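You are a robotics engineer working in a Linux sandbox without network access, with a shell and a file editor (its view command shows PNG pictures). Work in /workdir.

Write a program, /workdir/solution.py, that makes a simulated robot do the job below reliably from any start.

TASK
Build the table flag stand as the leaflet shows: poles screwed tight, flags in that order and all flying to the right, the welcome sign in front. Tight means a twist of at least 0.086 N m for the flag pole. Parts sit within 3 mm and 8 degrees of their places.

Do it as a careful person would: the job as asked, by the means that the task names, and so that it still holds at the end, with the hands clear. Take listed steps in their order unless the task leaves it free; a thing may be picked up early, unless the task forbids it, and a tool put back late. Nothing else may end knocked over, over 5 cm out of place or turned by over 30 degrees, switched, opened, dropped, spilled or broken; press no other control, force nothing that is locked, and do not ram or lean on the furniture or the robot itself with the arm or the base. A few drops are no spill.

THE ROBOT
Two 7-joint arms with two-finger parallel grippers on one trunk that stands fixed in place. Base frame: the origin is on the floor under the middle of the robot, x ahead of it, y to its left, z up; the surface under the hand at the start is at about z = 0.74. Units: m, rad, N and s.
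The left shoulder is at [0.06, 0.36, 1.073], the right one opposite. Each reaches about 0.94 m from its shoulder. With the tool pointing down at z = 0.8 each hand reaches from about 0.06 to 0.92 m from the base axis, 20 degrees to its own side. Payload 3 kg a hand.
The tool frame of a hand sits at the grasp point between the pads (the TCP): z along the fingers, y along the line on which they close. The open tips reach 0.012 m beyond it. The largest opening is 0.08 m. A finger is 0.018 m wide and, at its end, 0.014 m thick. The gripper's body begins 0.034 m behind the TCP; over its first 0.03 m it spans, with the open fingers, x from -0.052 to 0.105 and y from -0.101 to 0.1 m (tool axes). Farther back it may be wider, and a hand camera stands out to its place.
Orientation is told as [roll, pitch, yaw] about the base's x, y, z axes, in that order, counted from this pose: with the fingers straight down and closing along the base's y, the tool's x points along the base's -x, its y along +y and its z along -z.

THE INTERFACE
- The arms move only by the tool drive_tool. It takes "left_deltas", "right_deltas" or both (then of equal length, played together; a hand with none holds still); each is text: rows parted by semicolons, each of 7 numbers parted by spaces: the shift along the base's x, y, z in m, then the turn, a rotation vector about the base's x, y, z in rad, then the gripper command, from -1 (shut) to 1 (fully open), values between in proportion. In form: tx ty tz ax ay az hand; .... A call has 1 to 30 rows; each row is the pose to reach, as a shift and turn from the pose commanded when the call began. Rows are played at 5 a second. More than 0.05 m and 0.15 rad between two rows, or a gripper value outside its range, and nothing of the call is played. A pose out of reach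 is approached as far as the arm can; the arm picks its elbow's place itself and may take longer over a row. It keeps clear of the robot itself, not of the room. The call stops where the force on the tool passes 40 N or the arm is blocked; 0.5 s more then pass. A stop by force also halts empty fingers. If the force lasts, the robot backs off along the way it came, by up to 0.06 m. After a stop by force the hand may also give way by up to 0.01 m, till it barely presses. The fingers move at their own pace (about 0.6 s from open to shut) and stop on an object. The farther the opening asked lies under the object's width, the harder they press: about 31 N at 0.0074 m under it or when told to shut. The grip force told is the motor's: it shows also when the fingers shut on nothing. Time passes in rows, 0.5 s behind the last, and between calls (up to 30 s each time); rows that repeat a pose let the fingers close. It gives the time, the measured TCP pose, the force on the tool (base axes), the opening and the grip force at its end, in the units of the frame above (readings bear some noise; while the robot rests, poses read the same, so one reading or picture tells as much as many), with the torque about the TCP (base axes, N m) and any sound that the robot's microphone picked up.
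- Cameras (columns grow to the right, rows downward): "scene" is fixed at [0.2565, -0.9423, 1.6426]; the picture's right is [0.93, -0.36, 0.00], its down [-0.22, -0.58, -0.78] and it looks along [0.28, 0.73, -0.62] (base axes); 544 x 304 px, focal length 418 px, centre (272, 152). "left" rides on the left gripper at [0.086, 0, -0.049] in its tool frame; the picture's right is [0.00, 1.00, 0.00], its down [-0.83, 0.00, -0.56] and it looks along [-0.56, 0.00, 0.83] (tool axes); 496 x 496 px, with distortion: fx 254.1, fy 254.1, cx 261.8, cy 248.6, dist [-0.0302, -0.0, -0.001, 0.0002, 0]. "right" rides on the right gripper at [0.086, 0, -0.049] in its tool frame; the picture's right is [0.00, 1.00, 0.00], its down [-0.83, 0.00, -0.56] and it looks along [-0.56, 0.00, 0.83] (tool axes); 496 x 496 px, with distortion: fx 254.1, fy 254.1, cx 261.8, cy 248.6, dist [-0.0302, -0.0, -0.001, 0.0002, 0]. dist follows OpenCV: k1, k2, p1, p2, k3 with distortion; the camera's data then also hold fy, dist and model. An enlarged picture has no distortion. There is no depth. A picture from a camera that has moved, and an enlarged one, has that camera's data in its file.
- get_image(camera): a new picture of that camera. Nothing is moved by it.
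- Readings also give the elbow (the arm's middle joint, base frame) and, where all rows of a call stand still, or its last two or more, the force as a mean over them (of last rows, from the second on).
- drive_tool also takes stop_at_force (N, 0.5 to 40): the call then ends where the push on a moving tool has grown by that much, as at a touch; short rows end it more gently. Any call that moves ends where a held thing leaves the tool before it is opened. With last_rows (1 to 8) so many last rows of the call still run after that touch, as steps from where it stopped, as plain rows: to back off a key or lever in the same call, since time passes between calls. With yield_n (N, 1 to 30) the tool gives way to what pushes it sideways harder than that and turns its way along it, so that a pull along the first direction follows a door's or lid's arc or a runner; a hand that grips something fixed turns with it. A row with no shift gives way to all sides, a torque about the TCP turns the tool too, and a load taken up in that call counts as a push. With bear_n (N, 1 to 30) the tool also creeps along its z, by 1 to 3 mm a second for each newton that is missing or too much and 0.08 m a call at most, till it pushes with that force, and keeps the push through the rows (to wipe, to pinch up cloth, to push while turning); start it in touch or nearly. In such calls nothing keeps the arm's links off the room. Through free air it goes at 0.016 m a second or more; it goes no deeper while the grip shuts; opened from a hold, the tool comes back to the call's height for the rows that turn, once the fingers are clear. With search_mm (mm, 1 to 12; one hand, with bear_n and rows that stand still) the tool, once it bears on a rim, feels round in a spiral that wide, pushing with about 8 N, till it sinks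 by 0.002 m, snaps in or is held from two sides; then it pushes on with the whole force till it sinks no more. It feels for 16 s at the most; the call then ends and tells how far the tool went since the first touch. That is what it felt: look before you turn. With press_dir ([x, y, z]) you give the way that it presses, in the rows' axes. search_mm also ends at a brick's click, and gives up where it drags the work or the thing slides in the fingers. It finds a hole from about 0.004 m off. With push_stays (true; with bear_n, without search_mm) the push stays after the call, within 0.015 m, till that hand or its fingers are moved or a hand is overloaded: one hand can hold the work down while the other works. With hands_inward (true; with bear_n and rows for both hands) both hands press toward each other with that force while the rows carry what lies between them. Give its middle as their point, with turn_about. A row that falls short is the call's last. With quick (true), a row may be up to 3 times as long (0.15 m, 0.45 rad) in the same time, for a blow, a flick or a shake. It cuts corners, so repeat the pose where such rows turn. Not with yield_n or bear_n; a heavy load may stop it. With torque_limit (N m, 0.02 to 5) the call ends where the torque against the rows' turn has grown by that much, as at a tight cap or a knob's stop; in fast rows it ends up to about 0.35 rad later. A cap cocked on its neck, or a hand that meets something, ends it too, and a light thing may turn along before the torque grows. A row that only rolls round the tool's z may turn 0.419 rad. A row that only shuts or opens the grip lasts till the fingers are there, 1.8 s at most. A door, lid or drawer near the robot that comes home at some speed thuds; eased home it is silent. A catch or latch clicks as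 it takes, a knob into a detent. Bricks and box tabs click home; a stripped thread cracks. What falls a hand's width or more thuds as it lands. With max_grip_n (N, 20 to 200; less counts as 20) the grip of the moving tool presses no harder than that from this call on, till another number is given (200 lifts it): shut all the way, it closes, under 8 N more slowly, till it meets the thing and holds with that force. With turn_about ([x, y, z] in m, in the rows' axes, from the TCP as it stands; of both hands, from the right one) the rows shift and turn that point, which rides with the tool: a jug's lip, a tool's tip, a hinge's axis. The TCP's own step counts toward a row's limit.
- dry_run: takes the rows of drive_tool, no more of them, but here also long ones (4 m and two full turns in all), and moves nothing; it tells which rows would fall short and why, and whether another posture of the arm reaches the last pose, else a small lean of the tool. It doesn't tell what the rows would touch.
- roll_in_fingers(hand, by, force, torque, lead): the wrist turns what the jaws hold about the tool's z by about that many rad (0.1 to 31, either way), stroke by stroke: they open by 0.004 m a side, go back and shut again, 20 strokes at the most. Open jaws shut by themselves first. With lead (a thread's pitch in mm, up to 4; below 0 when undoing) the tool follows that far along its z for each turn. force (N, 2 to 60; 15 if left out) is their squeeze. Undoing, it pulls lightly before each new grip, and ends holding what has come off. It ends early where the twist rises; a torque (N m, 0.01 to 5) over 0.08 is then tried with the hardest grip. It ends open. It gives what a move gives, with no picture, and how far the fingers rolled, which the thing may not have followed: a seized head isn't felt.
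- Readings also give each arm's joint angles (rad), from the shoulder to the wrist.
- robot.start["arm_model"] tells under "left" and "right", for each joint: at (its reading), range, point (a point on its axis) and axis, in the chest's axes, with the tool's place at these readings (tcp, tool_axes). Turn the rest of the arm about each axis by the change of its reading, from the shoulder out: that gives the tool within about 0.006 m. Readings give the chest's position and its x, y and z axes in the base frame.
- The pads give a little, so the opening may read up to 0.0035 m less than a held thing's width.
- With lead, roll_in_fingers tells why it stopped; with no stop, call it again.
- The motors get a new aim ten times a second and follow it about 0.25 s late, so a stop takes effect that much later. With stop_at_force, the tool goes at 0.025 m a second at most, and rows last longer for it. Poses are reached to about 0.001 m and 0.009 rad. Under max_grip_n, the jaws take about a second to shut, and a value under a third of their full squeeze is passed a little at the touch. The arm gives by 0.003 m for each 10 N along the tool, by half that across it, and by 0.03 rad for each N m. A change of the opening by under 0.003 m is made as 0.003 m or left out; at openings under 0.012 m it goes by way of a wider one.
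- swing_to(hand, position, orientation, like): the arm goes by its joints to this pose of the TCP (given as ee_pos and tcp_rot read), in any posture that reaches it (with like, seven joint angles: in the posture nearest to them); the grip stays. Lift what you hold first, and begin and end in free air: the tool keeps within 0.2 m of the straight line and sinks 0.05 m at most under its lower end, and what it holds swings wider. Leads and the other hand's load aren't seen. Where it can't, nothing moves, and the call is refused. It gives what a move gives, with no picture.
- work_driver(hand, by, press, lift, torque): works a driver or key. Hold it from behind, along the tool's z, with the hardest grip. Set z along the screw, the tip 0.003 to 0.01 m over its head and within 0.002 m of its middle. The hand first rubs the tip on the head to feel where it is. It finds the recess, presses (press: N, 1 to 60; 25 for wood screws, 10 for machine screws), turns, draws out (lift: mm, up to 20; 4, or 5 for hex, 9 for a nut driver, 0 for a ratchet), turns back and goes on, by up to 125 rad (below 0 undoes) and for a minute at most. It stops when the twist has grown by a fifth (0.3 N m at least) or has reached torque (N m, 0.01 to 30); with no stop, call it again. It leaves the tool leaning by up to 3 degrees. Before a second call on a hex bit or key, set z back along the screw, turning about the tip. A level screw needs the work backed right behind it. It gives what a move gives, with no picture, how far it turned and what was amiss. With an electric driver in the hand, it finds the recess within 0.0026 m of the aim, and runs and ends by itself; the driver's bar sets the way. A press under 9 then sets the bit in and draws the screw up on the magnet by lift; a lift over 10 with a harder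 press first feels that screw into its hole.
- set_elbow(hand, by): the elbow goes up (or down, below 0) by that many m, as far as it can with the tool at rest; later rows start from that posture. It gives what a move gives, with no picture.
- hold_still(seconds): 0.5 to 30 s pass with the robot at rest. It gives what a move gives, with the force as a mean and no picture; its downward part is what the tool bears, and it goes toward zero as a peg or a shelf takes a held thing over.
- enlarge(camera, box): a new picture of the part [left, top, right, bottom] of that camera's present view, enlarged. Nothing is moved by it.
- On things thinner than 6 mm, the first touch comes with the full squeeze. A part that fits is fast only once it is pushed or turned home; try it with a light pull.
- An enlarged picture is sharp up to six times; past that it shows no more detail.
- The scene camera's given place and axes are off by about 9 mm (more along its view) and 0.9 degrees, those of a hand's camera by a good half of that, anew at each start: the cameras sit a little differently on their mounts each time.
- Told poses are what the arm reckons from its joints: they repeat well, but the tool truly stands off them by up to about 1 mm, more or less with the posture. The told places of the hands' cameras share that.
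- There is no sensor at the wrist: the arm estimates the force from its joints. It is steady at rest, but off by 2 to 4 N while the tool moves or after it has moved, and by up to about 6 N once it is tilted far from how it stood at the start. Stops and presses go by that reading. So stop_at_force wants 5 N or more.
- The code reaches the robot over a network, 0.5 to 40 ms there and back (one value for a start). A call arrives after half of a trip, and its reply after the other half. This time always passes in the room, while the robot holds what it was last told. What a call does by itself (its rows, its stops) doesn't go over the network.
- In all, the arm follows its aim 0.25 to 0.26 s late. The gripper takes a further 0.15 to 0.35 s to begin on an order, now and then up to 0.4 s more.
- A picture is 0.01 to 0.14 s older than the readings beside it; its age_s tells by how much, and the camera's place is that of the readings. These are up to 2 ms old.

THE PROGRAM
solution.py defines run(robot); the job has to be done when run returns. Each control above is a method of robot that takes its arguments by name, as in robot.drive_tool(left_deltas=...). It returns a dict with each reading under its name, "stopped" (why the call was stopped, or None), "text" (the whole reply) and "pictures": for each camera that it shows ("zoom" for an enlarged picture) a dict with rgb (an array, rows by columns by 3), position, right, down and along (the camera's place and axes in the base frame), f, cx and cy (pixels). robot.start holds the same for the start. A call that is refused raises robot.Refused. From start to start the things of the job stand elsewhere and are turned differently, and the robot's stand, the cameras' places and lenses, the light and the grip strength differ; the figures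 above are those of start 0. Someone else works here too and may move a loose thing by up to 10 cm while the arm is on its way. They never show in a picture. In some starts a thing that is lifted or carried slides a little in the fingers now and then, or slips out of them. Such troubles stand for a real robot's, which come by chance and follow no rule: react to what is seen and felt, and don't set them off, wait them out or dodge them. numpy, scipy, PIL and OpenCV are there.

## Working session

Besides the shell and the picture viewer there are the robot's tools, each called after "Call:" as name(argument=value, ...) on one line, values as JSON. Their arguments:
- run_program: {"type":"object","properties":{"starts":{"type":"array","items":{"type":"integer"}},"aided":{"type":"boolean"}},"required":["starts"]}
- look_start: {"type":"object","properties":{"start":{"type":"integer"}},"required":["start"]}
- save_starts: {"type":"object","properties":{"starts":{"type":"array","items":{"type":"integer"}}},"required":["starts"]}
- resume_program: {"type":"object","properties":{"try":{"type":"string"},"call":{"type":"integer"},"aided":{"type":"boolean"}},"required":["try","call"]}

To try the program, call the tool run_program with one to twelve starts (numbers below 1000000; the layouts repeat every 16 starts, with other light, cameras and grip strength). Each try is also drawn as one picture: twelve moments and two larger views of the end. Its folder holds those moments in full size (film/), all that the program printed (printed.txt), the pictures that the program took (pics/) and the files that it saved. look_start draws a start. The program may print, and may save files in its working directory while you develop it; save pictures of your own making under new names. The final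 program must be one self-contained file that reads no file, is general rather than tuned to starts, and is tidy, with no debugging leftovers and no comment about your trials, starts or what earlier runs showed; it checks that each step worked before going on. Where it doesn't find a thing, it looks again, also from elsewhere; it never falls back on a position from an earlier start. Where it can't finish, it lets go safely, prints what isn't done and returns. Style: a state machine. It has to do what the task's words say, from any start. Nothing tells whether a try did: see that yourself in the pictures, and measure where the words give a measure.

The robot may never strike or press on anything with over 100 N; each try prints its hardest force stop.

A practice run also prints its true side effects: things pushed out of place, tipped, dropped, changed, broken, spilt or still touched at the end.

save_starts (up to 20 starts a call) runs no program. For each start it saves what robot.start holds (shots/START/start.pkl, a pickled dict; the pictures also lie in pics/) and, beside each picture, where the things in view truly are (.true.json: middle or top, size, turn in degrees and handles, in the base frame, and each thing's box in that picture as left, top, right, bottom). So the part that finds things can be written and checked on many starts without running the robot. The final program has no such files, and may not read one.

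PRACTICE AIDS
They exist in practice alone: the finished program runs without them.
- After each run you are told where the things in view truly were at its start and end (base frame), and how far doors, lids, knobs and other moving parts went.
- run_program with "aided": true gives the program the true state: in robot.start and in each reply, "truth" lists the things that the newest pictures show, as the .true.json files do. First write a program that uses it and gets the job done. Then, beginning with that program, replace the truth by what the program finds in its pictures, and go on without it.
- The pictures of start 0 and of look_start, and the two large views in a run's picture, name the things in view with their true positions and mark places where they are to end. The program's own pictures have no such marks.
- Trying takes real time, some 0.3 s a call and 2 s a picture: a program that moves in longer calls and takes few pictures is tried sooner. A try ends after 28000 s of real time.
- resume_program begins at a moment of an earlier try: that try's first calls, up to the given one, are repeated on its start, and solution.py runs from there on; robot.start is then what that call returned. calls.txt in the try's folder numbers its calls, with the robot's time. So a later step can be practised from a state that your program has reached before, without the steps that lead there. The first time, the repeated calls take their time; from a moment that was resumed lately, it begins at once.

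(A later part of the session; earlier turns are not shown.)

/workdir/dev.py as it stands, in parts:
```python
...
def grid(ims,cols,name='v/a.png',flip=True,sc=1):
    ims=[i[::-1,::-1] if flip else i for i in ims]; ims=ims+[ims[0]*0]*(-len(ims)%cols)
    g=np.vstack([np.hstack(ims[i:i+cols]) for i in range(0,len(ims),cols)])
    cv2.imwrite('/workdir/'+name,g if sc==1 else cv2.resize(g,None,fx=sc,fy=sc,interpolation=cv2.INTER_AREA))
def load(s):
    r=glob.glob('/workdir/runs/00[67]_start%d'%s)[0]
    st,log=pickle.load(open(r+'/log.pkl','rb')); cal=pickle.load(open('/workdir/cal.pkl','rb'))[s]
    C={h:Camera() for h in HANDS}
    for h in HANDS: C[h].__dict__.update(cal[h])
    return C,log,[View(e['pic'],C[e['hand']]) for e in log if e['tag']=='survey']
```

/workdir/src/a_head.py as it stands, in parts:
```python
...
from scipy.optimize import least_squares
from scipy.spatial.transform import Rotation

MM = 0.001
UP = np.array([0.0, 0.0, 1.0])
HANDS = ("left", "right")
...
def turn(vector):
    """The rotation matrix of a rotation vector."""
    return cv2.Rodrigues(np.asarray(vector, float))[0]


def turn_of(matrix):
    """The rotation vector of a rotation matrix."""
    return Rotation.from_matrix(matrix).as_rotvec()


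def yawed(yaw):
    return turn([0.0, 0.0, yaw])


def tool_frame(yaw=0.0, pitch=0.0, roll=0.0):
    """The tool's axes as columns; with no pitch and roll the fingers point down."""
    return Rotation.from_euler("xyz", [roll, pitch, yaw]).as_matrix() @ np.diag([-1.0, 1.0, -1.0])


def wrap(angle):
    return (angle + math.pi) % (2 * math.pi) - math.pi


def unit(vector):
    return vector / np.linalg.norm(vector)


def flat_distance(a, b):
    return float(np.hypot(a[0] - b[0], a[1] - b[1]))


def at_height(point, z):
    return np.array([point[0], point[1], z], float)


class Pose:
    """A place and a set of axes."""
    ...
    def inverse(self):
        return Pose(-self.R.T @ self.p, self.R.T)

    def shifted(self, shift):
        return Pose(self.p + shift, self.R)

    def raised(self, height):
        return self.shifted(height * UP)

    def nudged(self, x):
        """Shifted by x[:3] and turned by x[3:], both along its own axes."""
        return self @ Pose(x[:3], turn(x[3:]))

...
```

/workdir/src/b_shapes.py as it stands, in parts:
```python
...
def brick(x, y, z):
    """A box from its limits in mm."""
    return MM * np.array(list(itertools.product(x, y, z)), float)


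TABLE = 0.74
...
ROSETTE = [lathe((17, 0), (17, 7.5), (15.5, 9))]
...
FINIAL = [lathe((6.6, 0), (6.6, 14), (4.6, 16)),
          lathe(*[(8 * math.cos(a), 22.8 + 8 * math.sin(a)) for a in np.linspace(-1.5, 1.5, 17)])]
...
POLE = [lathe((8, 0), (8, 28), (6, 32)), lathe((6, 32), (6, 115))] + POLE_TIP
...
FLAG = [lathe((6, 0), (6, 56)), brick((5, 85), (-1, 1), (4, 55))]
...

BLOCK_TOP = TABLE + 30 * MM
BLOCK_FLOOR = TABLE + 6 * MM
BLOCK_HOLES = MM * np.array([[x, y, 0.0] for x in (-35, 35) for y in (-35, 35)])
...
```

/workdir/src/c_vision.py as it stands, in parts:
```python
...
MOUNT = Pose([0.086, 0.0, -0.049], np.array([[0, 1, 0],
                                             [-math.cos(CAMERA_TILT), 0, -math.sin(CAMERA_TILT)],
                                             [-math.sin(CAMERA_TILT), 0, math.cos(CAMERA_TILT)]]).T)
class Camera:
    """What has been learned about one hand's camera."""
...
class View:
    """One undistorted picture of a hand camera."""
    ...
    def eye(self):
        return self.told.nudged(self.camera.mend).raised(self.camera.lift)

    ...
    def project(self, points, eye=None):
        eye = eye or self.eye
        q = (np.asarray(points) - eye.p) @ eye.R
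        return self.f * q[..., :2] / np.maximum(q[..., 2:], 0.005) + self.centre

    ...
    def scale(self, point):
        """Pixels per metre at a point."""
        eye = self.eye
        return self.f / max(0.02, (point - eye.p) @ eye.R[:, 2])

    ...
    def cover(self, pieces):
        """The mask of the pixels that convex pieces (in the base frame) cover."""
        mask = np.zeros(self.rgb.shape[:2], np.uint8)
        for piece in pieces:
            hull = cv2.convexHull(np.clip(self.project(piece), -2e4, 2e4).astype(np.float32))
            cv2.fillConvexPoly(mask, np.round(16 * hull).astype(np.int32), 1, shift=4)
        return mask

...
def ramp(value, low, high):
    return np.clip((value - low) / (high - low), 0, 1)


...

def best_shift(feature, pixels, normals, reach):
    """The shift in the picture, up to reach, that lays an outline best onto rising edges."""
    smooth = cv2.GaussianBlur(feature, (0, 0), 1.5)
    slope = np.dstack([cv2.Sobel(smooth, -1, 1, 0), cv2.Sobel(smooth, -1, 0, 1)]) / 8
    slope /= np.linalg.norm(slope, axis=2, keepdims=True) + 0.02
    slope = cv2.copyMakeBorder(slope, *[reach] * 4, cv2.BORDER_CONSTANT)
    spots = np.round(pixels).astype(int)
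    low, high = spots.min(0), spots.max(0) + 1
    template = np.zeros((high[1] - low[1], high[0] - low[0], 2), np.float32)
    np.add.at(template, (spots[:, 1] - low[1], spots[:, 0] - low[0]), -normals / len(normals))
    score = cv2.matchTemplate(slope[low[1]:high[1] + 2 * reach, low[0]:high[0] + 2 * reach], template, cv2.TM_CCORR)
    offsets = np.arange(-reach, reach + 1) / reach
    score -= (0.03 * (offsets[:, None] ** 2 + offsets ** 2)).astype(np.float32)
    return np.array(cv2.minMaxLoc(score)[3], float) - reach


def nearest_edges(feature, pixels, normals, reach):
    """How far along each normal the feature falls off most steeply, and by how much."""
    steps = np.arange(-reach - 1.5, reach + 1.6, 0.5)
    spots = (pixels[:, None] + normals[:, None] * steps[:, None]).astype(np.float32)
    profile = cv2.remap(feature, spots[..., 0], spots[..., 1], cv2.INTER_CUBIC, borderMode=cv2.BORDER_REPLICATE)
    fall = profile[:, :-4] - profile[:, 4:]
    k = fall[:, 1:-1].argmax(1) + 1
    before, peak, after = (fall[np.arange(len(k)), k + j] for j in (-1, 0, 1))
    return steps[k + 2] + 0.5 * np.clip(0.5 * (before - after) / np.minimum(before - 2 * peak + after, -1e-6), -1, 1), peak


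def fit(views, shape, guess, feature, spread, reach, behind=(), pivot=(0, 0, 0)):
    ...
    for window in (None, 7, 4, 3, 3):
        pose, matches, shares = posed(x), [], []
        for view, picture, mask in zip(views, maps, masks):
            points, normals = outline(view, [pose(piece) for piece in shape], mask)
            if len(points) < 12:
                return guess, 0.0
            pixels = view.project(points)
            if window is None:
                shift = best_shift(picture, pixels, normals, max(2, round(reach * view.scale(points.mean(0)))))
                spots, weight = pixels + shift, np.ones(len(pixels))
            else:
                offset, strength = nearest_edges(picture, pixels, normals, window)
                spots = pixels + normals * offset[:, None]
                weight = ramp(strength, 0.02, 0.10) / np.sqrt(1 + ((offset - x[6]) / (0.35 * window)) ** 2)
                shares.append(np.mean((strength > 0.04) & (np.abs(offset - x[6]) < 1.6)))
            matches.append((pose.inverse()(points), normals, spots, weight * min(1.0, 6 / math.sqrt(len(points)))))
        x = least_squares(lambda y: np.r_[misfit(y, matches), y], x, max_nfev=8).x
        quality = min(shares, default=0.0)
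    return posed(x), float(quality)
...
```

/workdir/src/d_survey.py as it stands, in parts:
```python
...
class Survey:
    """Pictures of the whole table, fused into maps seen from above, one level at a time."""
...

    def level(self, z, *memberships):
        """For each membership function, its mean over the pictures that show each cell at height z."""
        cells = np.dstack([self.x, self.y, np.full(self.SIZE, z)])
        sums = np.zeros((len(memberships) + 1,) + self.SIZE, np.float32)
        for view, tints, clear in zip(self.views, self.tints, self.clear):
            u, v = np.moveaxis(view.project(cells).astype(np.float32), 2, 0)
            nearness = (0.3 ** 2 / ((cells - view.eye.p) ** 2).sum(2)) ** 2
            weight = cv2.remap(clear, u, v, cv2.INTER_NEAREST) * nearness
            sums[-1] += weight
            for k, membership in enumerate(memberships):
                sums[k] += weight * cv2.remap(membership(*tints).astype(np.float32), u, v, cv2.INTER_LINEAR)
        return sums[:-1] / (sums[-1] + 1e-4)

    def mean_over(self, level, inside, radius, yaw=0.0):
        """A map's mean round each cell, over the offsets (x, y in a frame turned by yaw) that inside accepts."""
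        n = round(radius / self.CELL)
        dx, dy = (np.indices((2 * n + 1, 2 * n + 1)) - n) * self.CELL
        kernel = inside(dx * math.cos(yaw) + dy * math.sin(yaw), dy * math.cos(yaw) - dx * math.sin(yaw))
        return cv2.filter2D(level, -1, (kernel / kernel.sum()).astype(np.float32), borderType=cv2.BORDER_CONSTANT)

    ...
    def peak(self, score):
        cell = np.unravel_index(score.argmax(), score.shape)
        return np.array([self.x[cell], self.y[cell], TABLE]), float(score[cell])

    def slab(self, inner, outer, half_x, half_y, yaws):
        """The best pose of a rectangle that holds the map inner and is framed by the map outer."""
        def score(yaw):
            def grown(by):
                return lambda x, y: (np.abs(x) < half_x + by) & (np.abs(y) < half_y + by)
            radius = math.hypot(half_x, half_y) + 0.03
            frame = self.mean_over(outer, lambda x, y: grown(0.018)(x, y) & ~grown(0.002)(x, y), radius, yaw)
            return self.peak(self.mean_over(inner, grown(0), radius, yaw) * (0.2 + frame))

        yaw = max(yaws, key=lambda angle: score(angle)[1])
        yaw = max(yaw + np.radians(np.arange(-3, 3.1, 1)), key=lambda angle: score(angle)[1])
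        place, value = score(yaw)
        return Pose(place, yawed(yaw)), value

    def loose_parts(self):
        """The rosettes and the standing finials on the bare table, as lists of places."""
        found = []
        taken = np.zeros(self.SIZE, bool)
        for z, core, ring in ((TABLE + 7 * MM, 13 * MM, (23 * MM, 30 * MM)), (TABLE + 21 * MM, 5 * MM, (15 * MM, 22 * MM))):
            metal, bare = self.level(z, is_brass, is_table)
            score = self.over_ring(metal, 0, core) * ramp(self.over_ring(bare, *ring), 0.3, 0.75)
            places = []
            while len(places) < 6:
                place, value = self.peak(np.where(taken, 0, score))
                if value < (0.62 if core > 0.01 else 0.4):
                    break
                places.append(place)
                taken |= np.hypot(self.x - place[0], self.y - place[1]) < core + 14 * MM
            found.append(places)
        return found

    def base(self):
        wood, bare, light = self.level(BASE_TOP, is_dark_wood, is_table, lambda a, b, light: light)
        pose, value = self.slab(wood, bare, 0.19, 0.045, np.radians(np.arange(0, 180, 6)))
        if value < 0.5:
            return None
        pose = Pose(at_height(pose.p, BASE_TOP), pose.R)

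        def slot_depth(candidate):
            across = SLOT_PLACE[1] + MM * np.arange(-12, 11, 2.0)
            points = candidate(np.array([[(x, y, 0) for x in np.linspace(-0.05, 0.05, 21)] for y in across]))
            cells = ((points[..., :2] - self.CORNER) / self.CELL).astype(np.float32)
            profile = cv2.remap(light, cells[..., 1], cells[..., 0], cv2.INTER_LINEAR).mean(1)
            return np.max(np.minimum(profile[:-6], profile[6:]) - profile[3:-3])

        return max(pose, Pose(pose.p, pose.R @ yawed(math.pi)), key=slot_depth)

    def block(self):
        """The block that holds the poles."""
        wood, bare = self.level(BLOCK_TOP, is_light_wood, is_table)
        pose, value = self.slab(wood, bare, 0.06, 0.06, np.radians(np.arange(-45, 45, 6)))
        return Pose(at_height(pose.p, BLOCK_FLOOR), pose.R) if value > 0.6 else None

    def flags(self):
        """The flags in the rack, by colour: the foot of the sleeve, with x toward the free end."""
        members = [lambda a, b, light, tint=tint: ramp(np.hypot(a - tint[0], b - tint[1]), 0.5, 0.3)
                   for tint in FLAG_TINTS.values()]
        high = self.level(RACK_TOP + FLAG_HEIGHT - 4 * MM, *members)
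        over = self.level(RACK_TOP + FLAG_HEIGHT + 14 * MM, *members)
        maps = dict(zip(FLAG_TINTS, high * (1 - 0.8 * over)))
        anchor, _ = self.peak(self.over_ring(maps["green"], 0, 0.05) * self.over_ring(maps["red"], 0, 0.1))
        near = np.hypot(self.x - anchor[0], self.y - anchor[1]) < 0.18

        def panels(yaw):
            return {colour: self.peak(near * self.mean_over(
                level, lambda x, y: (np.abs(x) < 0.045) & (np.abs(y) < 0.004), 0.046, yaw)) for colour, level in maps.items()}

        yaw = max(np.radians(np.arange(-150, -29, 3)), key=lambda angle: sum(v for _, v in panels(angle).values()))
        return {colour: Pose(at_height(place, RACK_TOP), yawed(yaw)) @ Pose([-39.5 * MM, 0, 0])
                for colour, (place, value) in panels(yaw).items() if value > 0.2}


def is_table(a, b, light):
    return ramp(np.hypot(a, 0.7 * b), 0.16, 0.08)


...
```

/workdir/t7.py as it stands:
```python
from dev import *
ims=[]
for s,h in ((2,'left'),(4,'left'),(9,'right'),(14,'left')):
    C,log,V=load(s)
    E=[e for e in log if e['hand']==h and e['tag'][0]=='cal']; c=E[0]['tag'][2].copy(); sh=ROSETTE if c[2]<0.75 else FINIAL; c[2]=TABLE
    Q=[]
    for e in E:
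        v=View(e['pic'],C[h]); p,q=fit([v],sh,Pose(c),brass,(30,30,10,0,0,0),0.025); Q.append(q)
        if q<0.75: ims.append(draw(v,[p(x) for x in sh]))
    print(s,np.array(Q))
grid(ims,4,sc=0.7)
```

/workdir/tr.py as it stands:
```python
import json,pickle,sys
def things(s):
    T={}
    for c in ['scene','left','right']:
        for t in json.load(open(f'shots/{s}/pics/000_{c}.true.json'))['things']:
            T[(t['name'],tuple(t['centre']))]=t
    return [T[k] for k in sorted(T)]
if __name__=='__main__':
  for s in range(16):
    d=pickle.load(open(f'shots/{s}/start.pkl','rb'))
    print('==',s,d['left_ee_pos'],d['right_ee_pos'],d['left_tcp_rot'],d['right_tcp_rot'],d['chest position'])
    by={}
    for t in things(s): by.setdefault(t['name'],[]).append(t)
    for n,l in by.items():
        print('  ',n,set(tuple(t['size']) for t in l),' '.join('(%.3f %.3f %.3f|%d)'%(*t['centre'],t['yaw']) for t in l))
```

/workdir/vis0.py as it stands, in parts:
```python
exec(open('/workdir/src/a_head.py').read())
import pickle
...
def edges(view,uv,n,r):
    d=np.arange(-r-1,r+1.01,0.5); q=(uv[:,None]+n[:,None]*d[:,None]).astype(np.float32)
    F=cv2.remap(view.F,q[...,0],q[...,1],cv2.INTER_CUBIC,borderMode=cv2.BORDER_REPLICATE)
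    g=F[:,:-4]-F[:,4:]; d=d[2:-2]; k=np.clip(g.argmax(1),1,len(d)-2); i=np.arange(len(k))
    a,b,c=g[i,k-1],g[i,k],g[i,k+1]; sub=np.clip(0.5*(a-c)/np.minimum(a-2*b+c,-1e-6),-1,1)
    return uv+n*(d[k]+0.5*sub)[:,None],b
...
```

View /workdir/v/a.png

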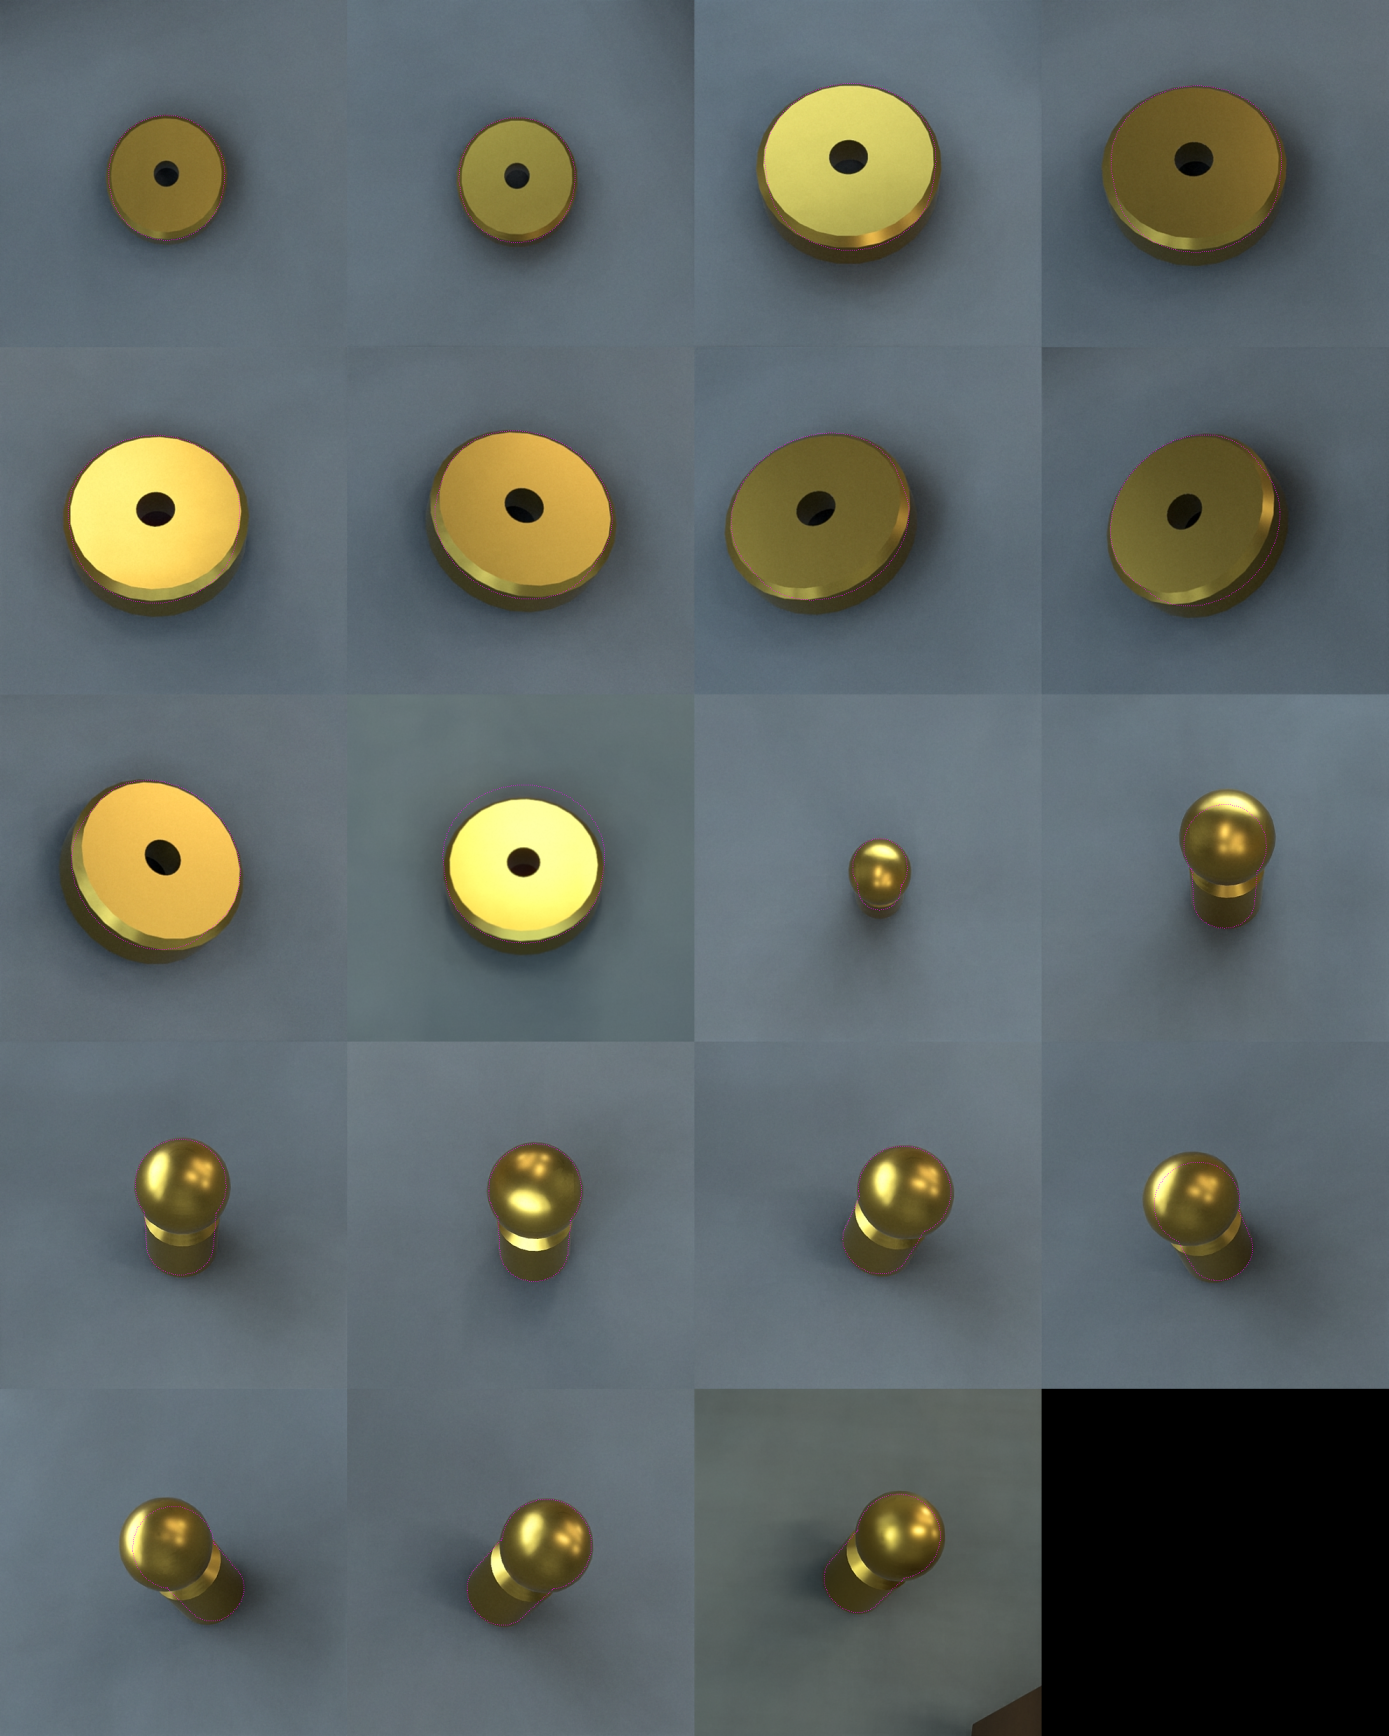

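```bash
cd /workdir && python - <<'E'
s=open('src/c_vision.py').read()
a=s.index('def best_shift'); b=s.index('def nearest_edges')
s=s[:a]+'''def best_overlay(feature, pixels, normals, reach, stretch):
    """An outline's pixels, shifted by up to reach and stretched by up to that share, where they lie best on edges."""
    smooth = cv2.GaussianBlur(cv2.pyrDown(feature), (0, 0), 0.7)
    slope = np.dstack([cv2.Sobel(smooth, -1, 1, 0), cv2.Sobel(smooth, -1, 0, 1)]) / 16
    slope /= np.linalg.norm(slope, axis=2, keepdims=True) + 0.02
    reach = max(1, round(reach / 2))
    border = reach + 60
    slope = cv2.copyMakeBorder(slope, *[border] * 4, cv2.BORDER_CONSTANT)
    offsets = np.arange(-reach, reach + 1) / reach
    dislike = 0.03 * (offsets[:, None] ** 2 + offsets ** 2)
    spokes = pixels - pixels.mean(0)
    count = min(6, int(stretch * np.abs(spokes).max() / 3))
    tries = []
    for share in np.linspace(-1, 1, 2 * count + 1) * bool(count):
        stretched = pixels + share * min(stretch, 0.2) * spokes
        spots = np.round(stretched / 2).astype(int) + border
        low, high = spots.min(0), spots.max(0) + 1
        template = np.zeros((high[1] - low[1], high[0] - low[0], 2), np.float32)
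        np.add.at(template, (spots[:, 1] - low[1], spots[:, 0] - low[0]), -normals / len(normals))
        window = slope[low[1] - reach:high[1] + reach, low[0] - reach:high[0] + reach]
        _, score, _, corner = cv2.minMaxLoc(cv2.matchTemplate(window, template, cv2.TM_CCORR) - dislike)
        tries.append((score - 0.02 * share ** 2, stretched + 2 * (np.array(corner) - reach)))
    return max(tries, key=lambda scored: scored[0])[1]


'''+s[b:]
s=s.replace('''                shift = best_shift(picture, pixels, normals, max(2, round(reach * view.scale(points.mean(0)))))
                spots, weight = pixels + shift, np.ones(len(pixels))
''','''                scale = view.scale(points.mean(0))
                depth = min(reach, MM * np.linalg.norm(spread[:3] * (view.eye.R[:, 2] @ guess.R)))
                spots = best_overlay(picture, pixels, normals, reach * scale, depth * scale / view.f)
                weight = np.ones(len(pixels))
''')
open('src/c_vision.py','w').write(s)
E
time python t7.py 2>&1 | grep -v Error | head -4
cat > src/e_arm.py <<'E'


# ------------------------------------------------------------------ the arms

class Trouble(Exception):
    """A step did not go as it should; the job looks again and has another try."""


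class Arm:
    """One arm with its gripper and its camera.  Its poses are told in the frame that the camera sees."""

    TRAVEL, NEAR, GENTLE, CREEP = 40 * MM, 15 * MM, 4 * MM, 1 * MM      # lengths of a row
    OPEN = 0.08

    def __init__(self, robot, name):
        self.robot, self.name = robot, name
        self.side = 1 if name == "left" else -1
        self.shoulder = np.array([0.06, 0.36 * self.side, 1.073])
        self.camera = Camera()
        self.skew = np.zeros(6)     # from the told pose of the tool to the one that its camera is told at
        self.asked = self.OPEN      # the opening last asked for
        self.reply = robot.start

    def reading(self, key):
        return np.array(self.reply[f"{self.name}_{key}"], float)

    @property
    def told(self):
        roll, pitch, yaw = self.reading("tcp_rot")
        return Pose(self.reading("ee_pos"), tool_frame(yaw, pitch, roll))

    @property
    def pose(self):
        told = self.told
        return Pose(told.p + self.skew[:3], turn(self.skew[3:]) @ told.R).raised(self.camera.lift)

    @property
    def opening(self):
        return float(self.reading("opening"))

    # -------- reach

    def azimuth(self, point):
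        return math.atan2(point[1] - self.shoulder[1], point[0] - self.shoulder[0])

    def twist(self, pose):
        """A pose's tilt (a rotation vector) and how far its last joint is from the middle of its range."""
        axis = np.cross(-UP, pose.R[:, 2])
        tilt = axis / (np.linalg.norm(axis) + 1e-12) * math.acos(np.clip(-pose.R[2, 2], -1, 1))
        yaw = Pose(pose.p, turn(-tilt) @ pose.R).yaw
        return tilt, wrap(yaw - self.azimuth(pose.p) + self.side * math.pi / 4)

    def twisted(self, point, tilt, twist):
        return Pose(point, turn(tilt) @ tool_frame(twist + self.azimuth(point) - self.side * math.pi / 4))

    def wrist(self, pose):
        """The flange's axis at the height of the wrist, and the wrist's centre."""
        along = pose.R[:, 2]
        flange = pose.p - 0.207 * along
        inward = self.shoulder - flange
        return flange, flange + 0.088 * unit(inward - (inward @ along) * along)

    def slack(self, pose):
        """How much farther the arm could stretch at this pose."""
        return 0.710 - np.linalg.norm(self.wrist(pose)[1] - self.shoulder)

    def pulled_in(self, pose):
        """The pose, moved level toward the shoulder as far as it takes to reach it with ease."""
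        inward = unit(at_height(self.shoulder - pose.p, 0))
        for _ in range(60):
            if self.slack(pose) > 4 * MM:
                break
            pose = pose.shifted(5 * MM * inward)
        return pose

    # -------- moving

    def line(self, start, goal, step):
        """The poses of the rows along a straight line, turning the way that the last joint can."""
        (tilt, twist), (last_tilt, last_twist) = self.twist(start), self.twist(goal)
        first_yaw, last_yaw = twist + self.azimuth(start.p), last_twist + self.azimuth(goal.p)
        angle = abs(last_yaw - first_yaw) + np.linalg.norm(last_tilt - tilt)
        count = max(1, math.ceil(np.linalg.norm(goal.p - start.p) / step - 1e-6), math.ceil(angle / 0.13))
        poses = []
        for share in np.arange(1, count + 1) / count:
            point = start.p + share * (goal.p - start.p)
            poses.append(self.twisted(point, tilt + share * (last_tilt - tilt),
                                      first_yaw + share * (last_yaw - first_yaw) - self.azimuth(point)))
        return poses

    def rows(self, start, poses):
        grip = 2 * self.asked / self.OPEN - 1
        return "; ".join(" ".join(f"{value:.6f}" for value in (*(pose.p - start.p), *turn_of(pose.R @ start.R.T), grip))
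                         for pose in poses)

    def play(self, poses, **options):
        """Drives through the poses; returns why it was stopped, or None."""
        start = self.pose
        for first in range(0, len(poses), 22):
            batch = poses[first:first + 22]
            self.reply = self.robot.drive_tool(**{f"{self.name}_deltas": self.rows(start, batch)}, **options)
            if self.reply["stopped"]:
                return self.reply["stopped"]
            start = batch[-1]
        return None

    def follow(self, poses, **options):
        """Drives through poses that should be free."""
        stop = self.play(poses + poses[-1:], **options)
        if stop or np.linalg.norm(self.pose.p - poses[-1].p) > 8 * MM:
            raise Trouble(f"the {self.name} arm did not arrive ({stop or 'it fell short'})")

    def move(self, goal, step=NEAR, **options):
        self.follow(self.line(self.pose, goal, step), **options)

    def settle(self, goal, within=0.25 * MM):
        """Corrects what the last move has left."""
        for _ in range(5):
            pose = self.pose
            if np.linalg.norm(goal.p - pose.p) < within and np.linalg.norm(turn_of(goal.R @ pose.R.T)) < 0.004:
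                return
            self.move(goal)

    def feel(self, shift, step=CREEP, force=6):
        """Goes straight on until it touches something; returns whether it did."""
        start = self.pose
        return self.play(self.line(start, start.shifted(shift), step), stop_at_force=force) is not None

    def jaws(self, opening, **options):
        self.asked = opening
        self.play([self.pose] * 5, **options)

    def can_follow(self, poses):
        """Asks the robot whether it could drive along these poses."""
        spots = poses[::-math.ceil(len(poses) / 30)][::-1]
        answer = self.robot.dry_run(**{f"{self.name}_deltas": self.rows(self.pose, spots)})
        return not answer.get(f"{self.name} hand would fall short")

    # -------- looking

    def picture(self, box):
        picture = self.robot.enlarge(camera=self.name, box=[round(edge) for edge in box])["pictures"]["zoom"]
        view = View(picture, self.camera, self.opening)
        tool, told = view.told @ MOUNT.inverse(), self.told
        self.skew = np.r_[tool.p - told.p, turn_of(tool.R @ told.R.T)]
        return view

    def look(self, points, margin):
        """A picture of some points and what lies within the margin round them."""
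        seen = (self.pose @ MOUNT).nudged(self.camera.mend).inverse()(np.atleast_2d(points))
        depth = np.maximum(seen[:, 2:], 0.02)
        pixels, rim = 254 * seen[:, :2] / depth + (262, 249), 254 * margin / depth
        low, high = (pixels - rim).min(0), (pixels + rim).max(0)
        half = np.clip((high - low).max() / 2, 42, 247)
        middle = np.clip((low + high) / 2, half, 495 - half)
        return self.picture([*(middle - half), *(middle + half)])
E
cat runs/007_start1/calls.txt | head -12; grep -o "hand would fall short.\{0,200\}" -r runs/*/printed.txt | head -5; python - <<'E'
import pickle
st,log=pickle.load(open('/workdir/runs/007_start1/log.pkl','rb'))
print(log[3]['read']); print({k:v for k,v in log[3]['pic'].items() if k!='rgb'})
E
```

```text
2 [0.7  0.74 0.75 0.96 0.95 0.92 0.92 0.95 0.95 0.92]
4 [0.65 0.91 0.78 0.93 0.96 0.93 0.95 0.95 0.96 0.95]
9 [0.97 0.95 0.96 0.94 0.96 0.95 0.95 0.97 0.97 0.96]
14 [0.95 0.96 0.96 0.94 0.96 0.93 0.94 0.95 0.95 0.94]
1 2.0 s drive_tool
2 2.0 s enlarge
3 2.0 s enlarge
4 4.4 s drive_tool
5 4.4 s enlarge
6 4.5 s enlarge
7 6.6 s drive_tool
8 6.7 s enlarge
9 6.7 s enlarge
10 9.0 s drive_tool
11 9.1 s enlarge
12 9.1 s enlarge
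runs/005_start7/printed.txt:hand would fall short: row 2, 3 (row 2: the arm is stretched; short by 0.033 m and 0.0 rad; no clear posture reaches the last pose from here)', 'right hand would fall short': 'row 2, 3 (row 2: the arm is stretched; short 
{'stopped': None, 'text': "clock: 4.4\nleft_ee_pos: [0.4198, 0.1795, 1.1198]\nleft_tcp_rot: [0.0, 0.0, 0.0]\nleft_contact_force: [0.3, 0.8, 0.8]\nleft_mean force: [0.59, 0.51, 0.65]\nleft_wrist_torque: [-0.06, 0.11, 0.14]\nleft_opening: 0.08\nleft_grasp_force: 0.2\nleft_joint angles: [0.108, -0.506, 0.311, 2.426, 0.159, 1.206, 0.325]\nleft_elbow: [-0.0269, 0.344, 1.387]\nright_ee_pos: [0.42, -0.3503, 1.1205]\nright_tcp_rot: [0.0, 0.0, -0.001]\nright_contact_force: [0.7, -0.7, 0.6]\nright_mean force: [0.42, -0.6, 0.51]\nright_wrist_torque: [-0.12, 0.22, 0.09]\nright_opening: 0.08\nright_grasp_force: 0.1\nright_joint angles: [0.304, -0.642, -0.234, 2.531, -0.147, 1.243, 0.164]\nright_elbow: [-0.0541, -0.416, 1.374]\nleft joints allow a turn about the tool's z of: [5.061, -2.618]\nright joints allow a turn about the tool's z of: [2.967, -4.712]\nchest position: [-0.0, -0.0001, 1.073]\nchest axes: [[1.0, -0.0001, 0.0], [0.0001, 1.0, 0.0001], [0.0, -0.0001, 1.0]]", 'clock': 4.4, 'left_ee_pos': [0.4198, 0.1795, 1.1198], 'left_tcp_rot': [0.0, 0.0, 0.0], 'left_contact_force': [0.3, 0.8, 0.8], 'left_mean force': [0.59, 0.51, 0.65], 'left_wrist_torque': [-0.06, 0.11, 0.14], 'left_opening': 0.08, 'left_grasp_force': 0.2, 'left_joint angles': [0.108, -0.506, 0.311, 2.426, 0.159, 1.206, 0.325], 'left_elbow': [-0.0269, 0.344, 1.387], 'right_ee_pos': [0.42, -0.3503, 1.1205], 'right_tcp_rot': [0.0, 0.0, -0.001], 'right_contact_force': [0.7, -0.7, 0.6], 'right_mean force': [0.42, -0.6, 0.51], 'right_wrist_torque': [-0.12, 0.22, 0.09], 'right_opening':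 0.08, 'right_grasp_force': 0.1, 'right_joint angles': [0.304, -0.642, -0.234, 2.531, -0.147, 1.243, 0.164], 'right_elbow': [-0.0541, -0.416, 1.374], "left joints allow a turn about the tool's z of": [5.061, -2.618], "right joints allow a turn about the tool's z of": [2.967, -4.712], 'chest position': [-0.0, -0.0001, 1.073], 'chest axes': [[1.0, -0.0001, 0.0], [0.0001, 1.0, 0.0001], [0.0, -0.0001, 1.0]]}
{'position': array([ 0.3359, -0.3497,  1.1667]), 'right': array([-7.e-04,  1.e+00, -0.e+00]), 'down': array([8.272e-01, 6.000e-04, 5.619e-01]), 'along': array([ 5.619e-01,  4.000e-04, -8.272e-01]), 'f': 270.6, 'cx': 247.8, 'cy': 280.8, 'age_s': 0.043}
real	0m2.516s
user	0m2.510s
sys	0m0.167s
```

```bash
cd /workdir && python - <<'E'
s=open('src/d_survey.py').read()
s=s.replace('''    def level(self, z,''','''    def hide(self, pieces):
        """Leaves out what these pieces cover, so that tall things cast no ghosts."""
        for view, clear in zip(self.views, self.clear):
            clear[cv2.dilate(view.cover(pieces), np.ones((9, 9), np.uint8)) > 0] = 0

    def level(self, z,''')
s=s.replace('''            u, v = np.moveaxis(view.project(cells).astype(np.float32), 2, 0)
''','''            u, v = np.moveaxis(np.clip(view.project(cells), -9, 999).astype(np.float32), 2, 0)
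''')
a=s.index('    def slab('); b=s.index('    def loose_parts')
s=s[:a]+'''    def best_pose(self, score_map, yaws):
        """The pose and the score of the highest peak of score_map(yaw)."""
        yaw = max(yaws, key=lambda angle: score_map(angle).max())
        yaw = max(yaw + np.radians(np.arange(-3, 3.1, 1)), key=lambda angle: score_map(angle).max())
        place, value = self.peak(score_map(yaw))
        return Pose(place, yawed(yaw)), value

    def slab(self, inner, outer, half_x, half_y, yaw):
        """How well a rectangle round each cell holds the map inner and is framed by the map outer."""
        def grown(by):
            return lambda x, y: (np.abs(x) < half_x + by) & (np.abs(y) < half_y + by)

        radius = math.hypot(half_x, half_y) + 0.03
        frame = self.mean_over(outer, lambda x, y: grown(0.018)(x, y) & ~grown(0.002)(x, y), radius, yaw)
        return self.mean_over(inner, grown(0), radius, yaw) * (0.2 + frame)

'''+s[b:]
s=s.replace("self.slab(wood, bare, 0.19, 0.045, np.radians(np.arange(0, 180, 6)))","self.best_pose(lambda yaw: self.slab(wood, bare, 0.19, 0.045, yaw), np.radians(np.arange(0, 180, 6)))")
a=s.index('    def block('); b=s.index('    def flags')
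s=s[:a]+'''    def block(self):
        """The block that holds the poles, and the places of the poles that stand in it."""
        wood, bare = self.level(BLOCK_TOP, is_light_wood, is_table)
        metal = np.minimum(*(self.level(BLOCK_TOP + height, is_brass)[0] for height in (0.015, 0.04)))

        def score(yaw):
            feet = self.mean_over(metal, lambda x, y: np.hypot(np.abs(x) - 0.035, np.abs(y) - 0.035) < 0.006, 0.06, yaw)
            return self.slab(wood, bare, 0.07, 0.07, yaw) * (1 + 2 * feet)

        pose, value = self.best_pose(score, np.radians(np.arange(-45, 45, 6)))
        if value < 0.8:
            return None, []
        pose = Pose(at_height(pose.p, BLOCK_FLOOR), pose.R)
        return pose, [place for place in pose(BLOCK_HOLES)
                      if metal[np.hypot(self.x - place[0], self.y - place[1]) < 0.008].max() > 0.6]

'''+s[b:]
s=s.replace('''def is_table(a, b, light):
    return ramp(np.hypot(a, 0.7 * b), 0.16, 0.08)''','''    def clutter(self, known):
        """Points on the rims of whatever else borders on the bare table, leaving out what is near the known points."""
        bare = cv2.GaussianBlur(self.level(TABLE, is_table)[0], (0, 0), 1.5) > 0.45
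        marks = np.ones(self.SIZE, np.uint8)
        cells = np.clip(np.round((known[:, :2] - self.CORNER) / self.CELL).astype(int), 0, np.array(self.SIZE) - 1)
        marks[cells[:, 0], cells[:, 1]] = 0
        explained = cv2.distanceTransform(marks, cv2.DIST_L2, 5) * self.CELL < 0.03
        other = cv2.morphologyEx((~bare & ~explained).astype(np.uint8), cv2.MORPH_CLOSE, np.ones((7, 7), np.uint8))
        count, labels, stats, _ = cv2.connectedComponentsWithStats(other)
        large = (stats[:, cv2.CC_STAT_AREA] > 1500) & (np.arange(count) > 0)
        other = large[labels].astype(np.uint8)
        rim = (other > cv2.erode(other, np.ones((3, 3), np.uint8)))
        cells = np.unique(np.argwhere(rim) // 4, axis=0) * 4 + 1.5
        return np.array([(*(self.CORNER + self.CELL * cell), z) for cell in cells for z in TABLE + np.arange(0.01, 0.14, 0.02)])


def is_table(a, b, light):
    return ramp(np.hypot(a, 0.7 * b), 0.16, 0.08) * ramp(light, 0.34, 0.24)''').replace("if value > 0.2}\n\n\n","if value > 0.2}\n\n")
open('src/d_survey.py','w').write(s)
s=open('src/b_shapes.py').read()
s=s.replace('''BLOCK_TOP = ''','''BASE = [brick((-190, 190), (-45, 45), (-28, 0))]
BLOCK = [brick((-70, 70), (-70, 70), (-6, 24))]
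RACK = [brick((-35, 115), (-70, 160), (-16, 0))]
BLOCK_TOP = ''')
open('src/b_shapes.py','w').write(s)
s=open('src/a_head.py').read()
s=s.replace("from scipy.spatial.transform","from scipy.spatial import ConvexHull\nfrom scipy.spatial.transform")
open('src/a_head.py','w').write(s)
E
cat > src/f_room.py <<'E'


# ------------------------------------------------------------------ keeping clear

def skin(shape, spacing=6 * MM):
    """Points all over a shape's surface."""
    points = []
    for piece in shape:
        for corners in piece[ConvexHull(piece, qhull_options="QJ").simplices]:
            count = math.ceil(np.linalg.norm(corners - np.roll(corners, 1, 0), axis=1).max() / spacing * 1.5)
            shares = np.array([(i, j, count - i - j) for i in range(count + 1) for j in range(count + 1 - i)]) / count
            points.append(shares @ corners)
    points = np.concatenate(points)
    points = points[np.argsort(-points[:, 2])]
    return points[np.unique(np.floor(points / spacing), axis=0, return_index=True)[1]]


BODY_BOXES = MM * np.array([[(-31, -103, -100), (31, 103, -34)], [(-31, -92, -150), (31, 70, -100)],
                            [(-52, -18, -90), (-20, 18, -41)], [(30, -17, -100), (106, 17, -33)]])


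def finger_boxes(opening):
    inner = opening / 2 / MM
    boxes = np.array([[(-9, inner, -12), (9, inner + 14, 12)], [(-11, inner, -34), (11, inner + 26, -12)]])
    return MM * np.concatenate([boxes, np.sort(boxes * (1, -1, 1), axis=1)])


def box_gap(pose, boxes, points):
    """The least distance from boxes in the tool's frame to the points and to the table."""
    own = pose.inverse()(points)
    gap = min(np.linalg.norm(own - np.clip(own, low, high), axis=1).min(initial=1.0) for low, high in boxes)
    return min(gap, pose.p[2] + (boxes * pose.R[2]).min(1).sum(1).min() - TABLE)


def link_gap(arm, pose, points):
    """The least distance from the wrist and the forearm to the points."""
    flange, wrist = arm.wrist(pose)
    along, span = pose.R[:, 2], wrist - arm.shoulder
    length = np.linalg.norm(span)
    share = (0.327 ** 2 - 0.393 ** 2 + length ** 2) / (2 * length)
    elbow = arm.shoulder + share * span / length + math.sqrt(max(0.0, 0.327 ** 2 - share ** 2)) * unit(
        UP - span[2] * span / length ** 2)
    left = np.cross(along, unit(wrist - flange))
    rods = [(flange + 0.07 * along, flange - 0.05 * along, 0.05), (flange, wrist, 0.058), (wrist, elbow, 0.062),
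            (wrist + 0.08 * left, (wrist + elbow) / 2 + 0.03 * left, 0.05)]
    gaps = []
    for a, b, radius in rods:
        share = np.clip((points - a) @ (b - a) / ((b - a) @ (b - a)), 0, 1)
        gaps.append(np.linalg.norm(points - a - share[:, None] * (b - a), axis=1).min(initial=1.0) - radius)
    return min(gaps)


def effort(arm, poses, opening, points):
    """How awkward it is for an arm to take these poses among the points: the worst one counts, inf if it can't."""
    worst = 0.0
    twists = [arm.twist(pose) for pose in poses]
    slacks = [arm.slack(pose) for pose in poses]
    if min(slacks) < 0 or max(abs(twist) for _, twist in twists) > 2.5:
        return math.inf
    for pose, (tilt, twist), slack in zip(poses, twists, slacks):
        distance = np.linalg.norm(points - pose.p, axis=1)
        near = points[distance < 0.2]
        body = min(box_gap(pose, BODY_BOXES, near), link_gap(arm, pose, points[points[:, 2] > TABLE + 0.05]))
        fingers = box_gap(pose, finger_boxes(opening), near)
        if body < 3 * MM or fingers < 0.5 * MM:
            return math.inf
        worst = max(worst, 3 * math.exp(-body / 0.012) + math.exp(-fingers / 0.005) + math.exp(-slack / 0.012)
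                    + 0.04 * twist ** 2 + np.linalg.norm(tilt))
    return worst
E
cat > t7.py <<'E'
from dev import *
import tr
ims=[]
SK={k:skin(v) for k,v in dict(base=BASE,block=BLOCK,rack=RACK,pole=POLE,flag=FLAG,ros=ROSETTE,fin=FINIAL).items()}; print({k:len(v) for k,v in SK.items()})
for s in sorted(pickle.load(open('cal.pkl','rb'))):
  for raw in (1,0):
    C,log,V=load(s); T=tr.things(s); g=lambda n:[t for t in T if t['name']==n]
    if raw:
        for h in HANDS: C[h].mend=np.zeros(6); C[h].lift=0
    t0=time.time(); S=Survey(V); base=S.base(); blk,P=S.block(); F=S.flags()
    S.hide([Pose(p)(x) for p in P for x in POLE]); ro,fi=S.loose_parts()
    print(s,raw,len(P),[round(1000*min(flat_distance(p,t['centre']) for p in P)) for t in g('flag pole')],[[round(1000*min(flat_distance(p,t['centre']) for t in g(n))) for p in L] for L,n in((ro,'rosette'),(fi,'ball finial'))],'%.1f'%(time.time()-t0))
  known=np.concatenate([base(SK['base']),blk(SK['block']),F['green'](SK['rack'])]+[Pose(p)(SK['ros']) for p in ro+fi])
  cl=S.clutter(known)
  a,b,l=S.level(TABLE,lambda a,b,l:a,lambda a,b,l:b,lambda a,b,l:l); l=l+4.8
  im=np.clip(np.dstack([np.exp(l-b),np.exp(l),np.exp(l+a)]),0,255).astype(np.uint8)
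  for p in cl[::7]: cv2.circle(im,tuple(((p[:2]-S.CORNER)/S.CELL).astype(int)[::-1]),2,(255,0,255),-1)
  ims.append(im)
grid(ims,4,sc=0.6)
E
python t7.py
```

```text
{'base': 2672, 'block': 1822, 'rack': 2280, 'pole': 199, 'flag': 332, 'ros': 64, 'fin': 64}
0 1 4 [9, 10] [[11, 10, 9, 9], [4, 6, 6, 5]] 6.1
0 0 4 [2, 2] [[3, 2, 3, 4], [2, 3, 3, 3]] 5.8
1 1 4 [2, 2] [[3, 2, 2, 5], [4, 6, 3, 6]] 5.3
1 0 4 [1, 2] [[2, 0, 1, 3], [1, 0, 0, 1]] 5.0
2 1 4 [7, 8] [[3, 5, 3, 4], [8, 3, 4, 4]] 4.5
2 0 4 [7, 8] [[2, 3, 2, 3], [1, 1, 3, 3]] 5.5
3 1 4 [5, 5] [[4, 6, 4, 5], [7, 5, 8, 6]] 4.6
3 0 4 [2, 3] [[3, 2, 2, 4], [2, 2, 2, 3]] 5.4
4 1 4 [4, 4] [[3, 4, 5, 4], [7, 4, 5, 5]] 4.2
4 0 4 [4, 4] [[3, 3, 5, 4], [2, 2, 1, 2]] 3.7
5 1 4 [2, 2] [[4, 5, 7, 6], [5, 5, 4, 9]] 3.6
5 0 4 [1, 1] [[2, 2, 3, 4], [1, 2, 1, 1]] 3.7
6 1 4 [3, 3] [[3, 5, 10, 6], [6, 5, 4, 2]] 3.7
6 0 4 [3, 3] [[3, 3, 3, 5], [2, 4, 2, 2]] 3.8
8 1 4 [4, 4] [[7, 5, 5, 6], [6, 4, 7, 7]] 3.7
8 0 4 [1, 1] [[1, 3, 1, 1], [0, 1, 2, 2]] 3.5
9 1 4 [3, 3] [[6, 3, 2, 1], [6, 7, 5, 7]] 3.6
9 0 4 [1, 1] [[3, 5, 2, 4], [6, 7, 5, 5]] 3.8
10 1 4 [4, 5] [[5, 6, 3, 3], [3, 2, 2, 1]] 3.9
10 0 4 [2, 2] [[3, 3, 1, 3], [1, 1, 1, 1]] 3.9
12 1 4 [2, 3] [[4, 4, 2, 1], [2, 3, 2, 4]] 3.8
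12 0 4 [3, 2] [[2, 1, 3, 2], [3, 3, 4, 2]] 3.9
13 1 4 [4, 5, 5] [[5, 7, 8, 6], [9, 6, 186, 10]] 3.7
13 0 4 [0, 1, 1] [[2, 2, 0, 0], [1, 2, 2, 180]] 3.7
14 1 4 [2, 5] [[4, 6, 5, 6], [4, 5, 4, 4]] 3.7
14 0 4 [2, 5] [[4, 5, 5, 6], [2, 3, 5, 4]] 3.7
15 1 4 [8, 9] [[9, 7, 10, 10], [9, 10, 9, 9]] 3.9
15 0 4 [2, 3] [[3, 1, 3, 2], [2, 2, 1, 1]] 3.8
```

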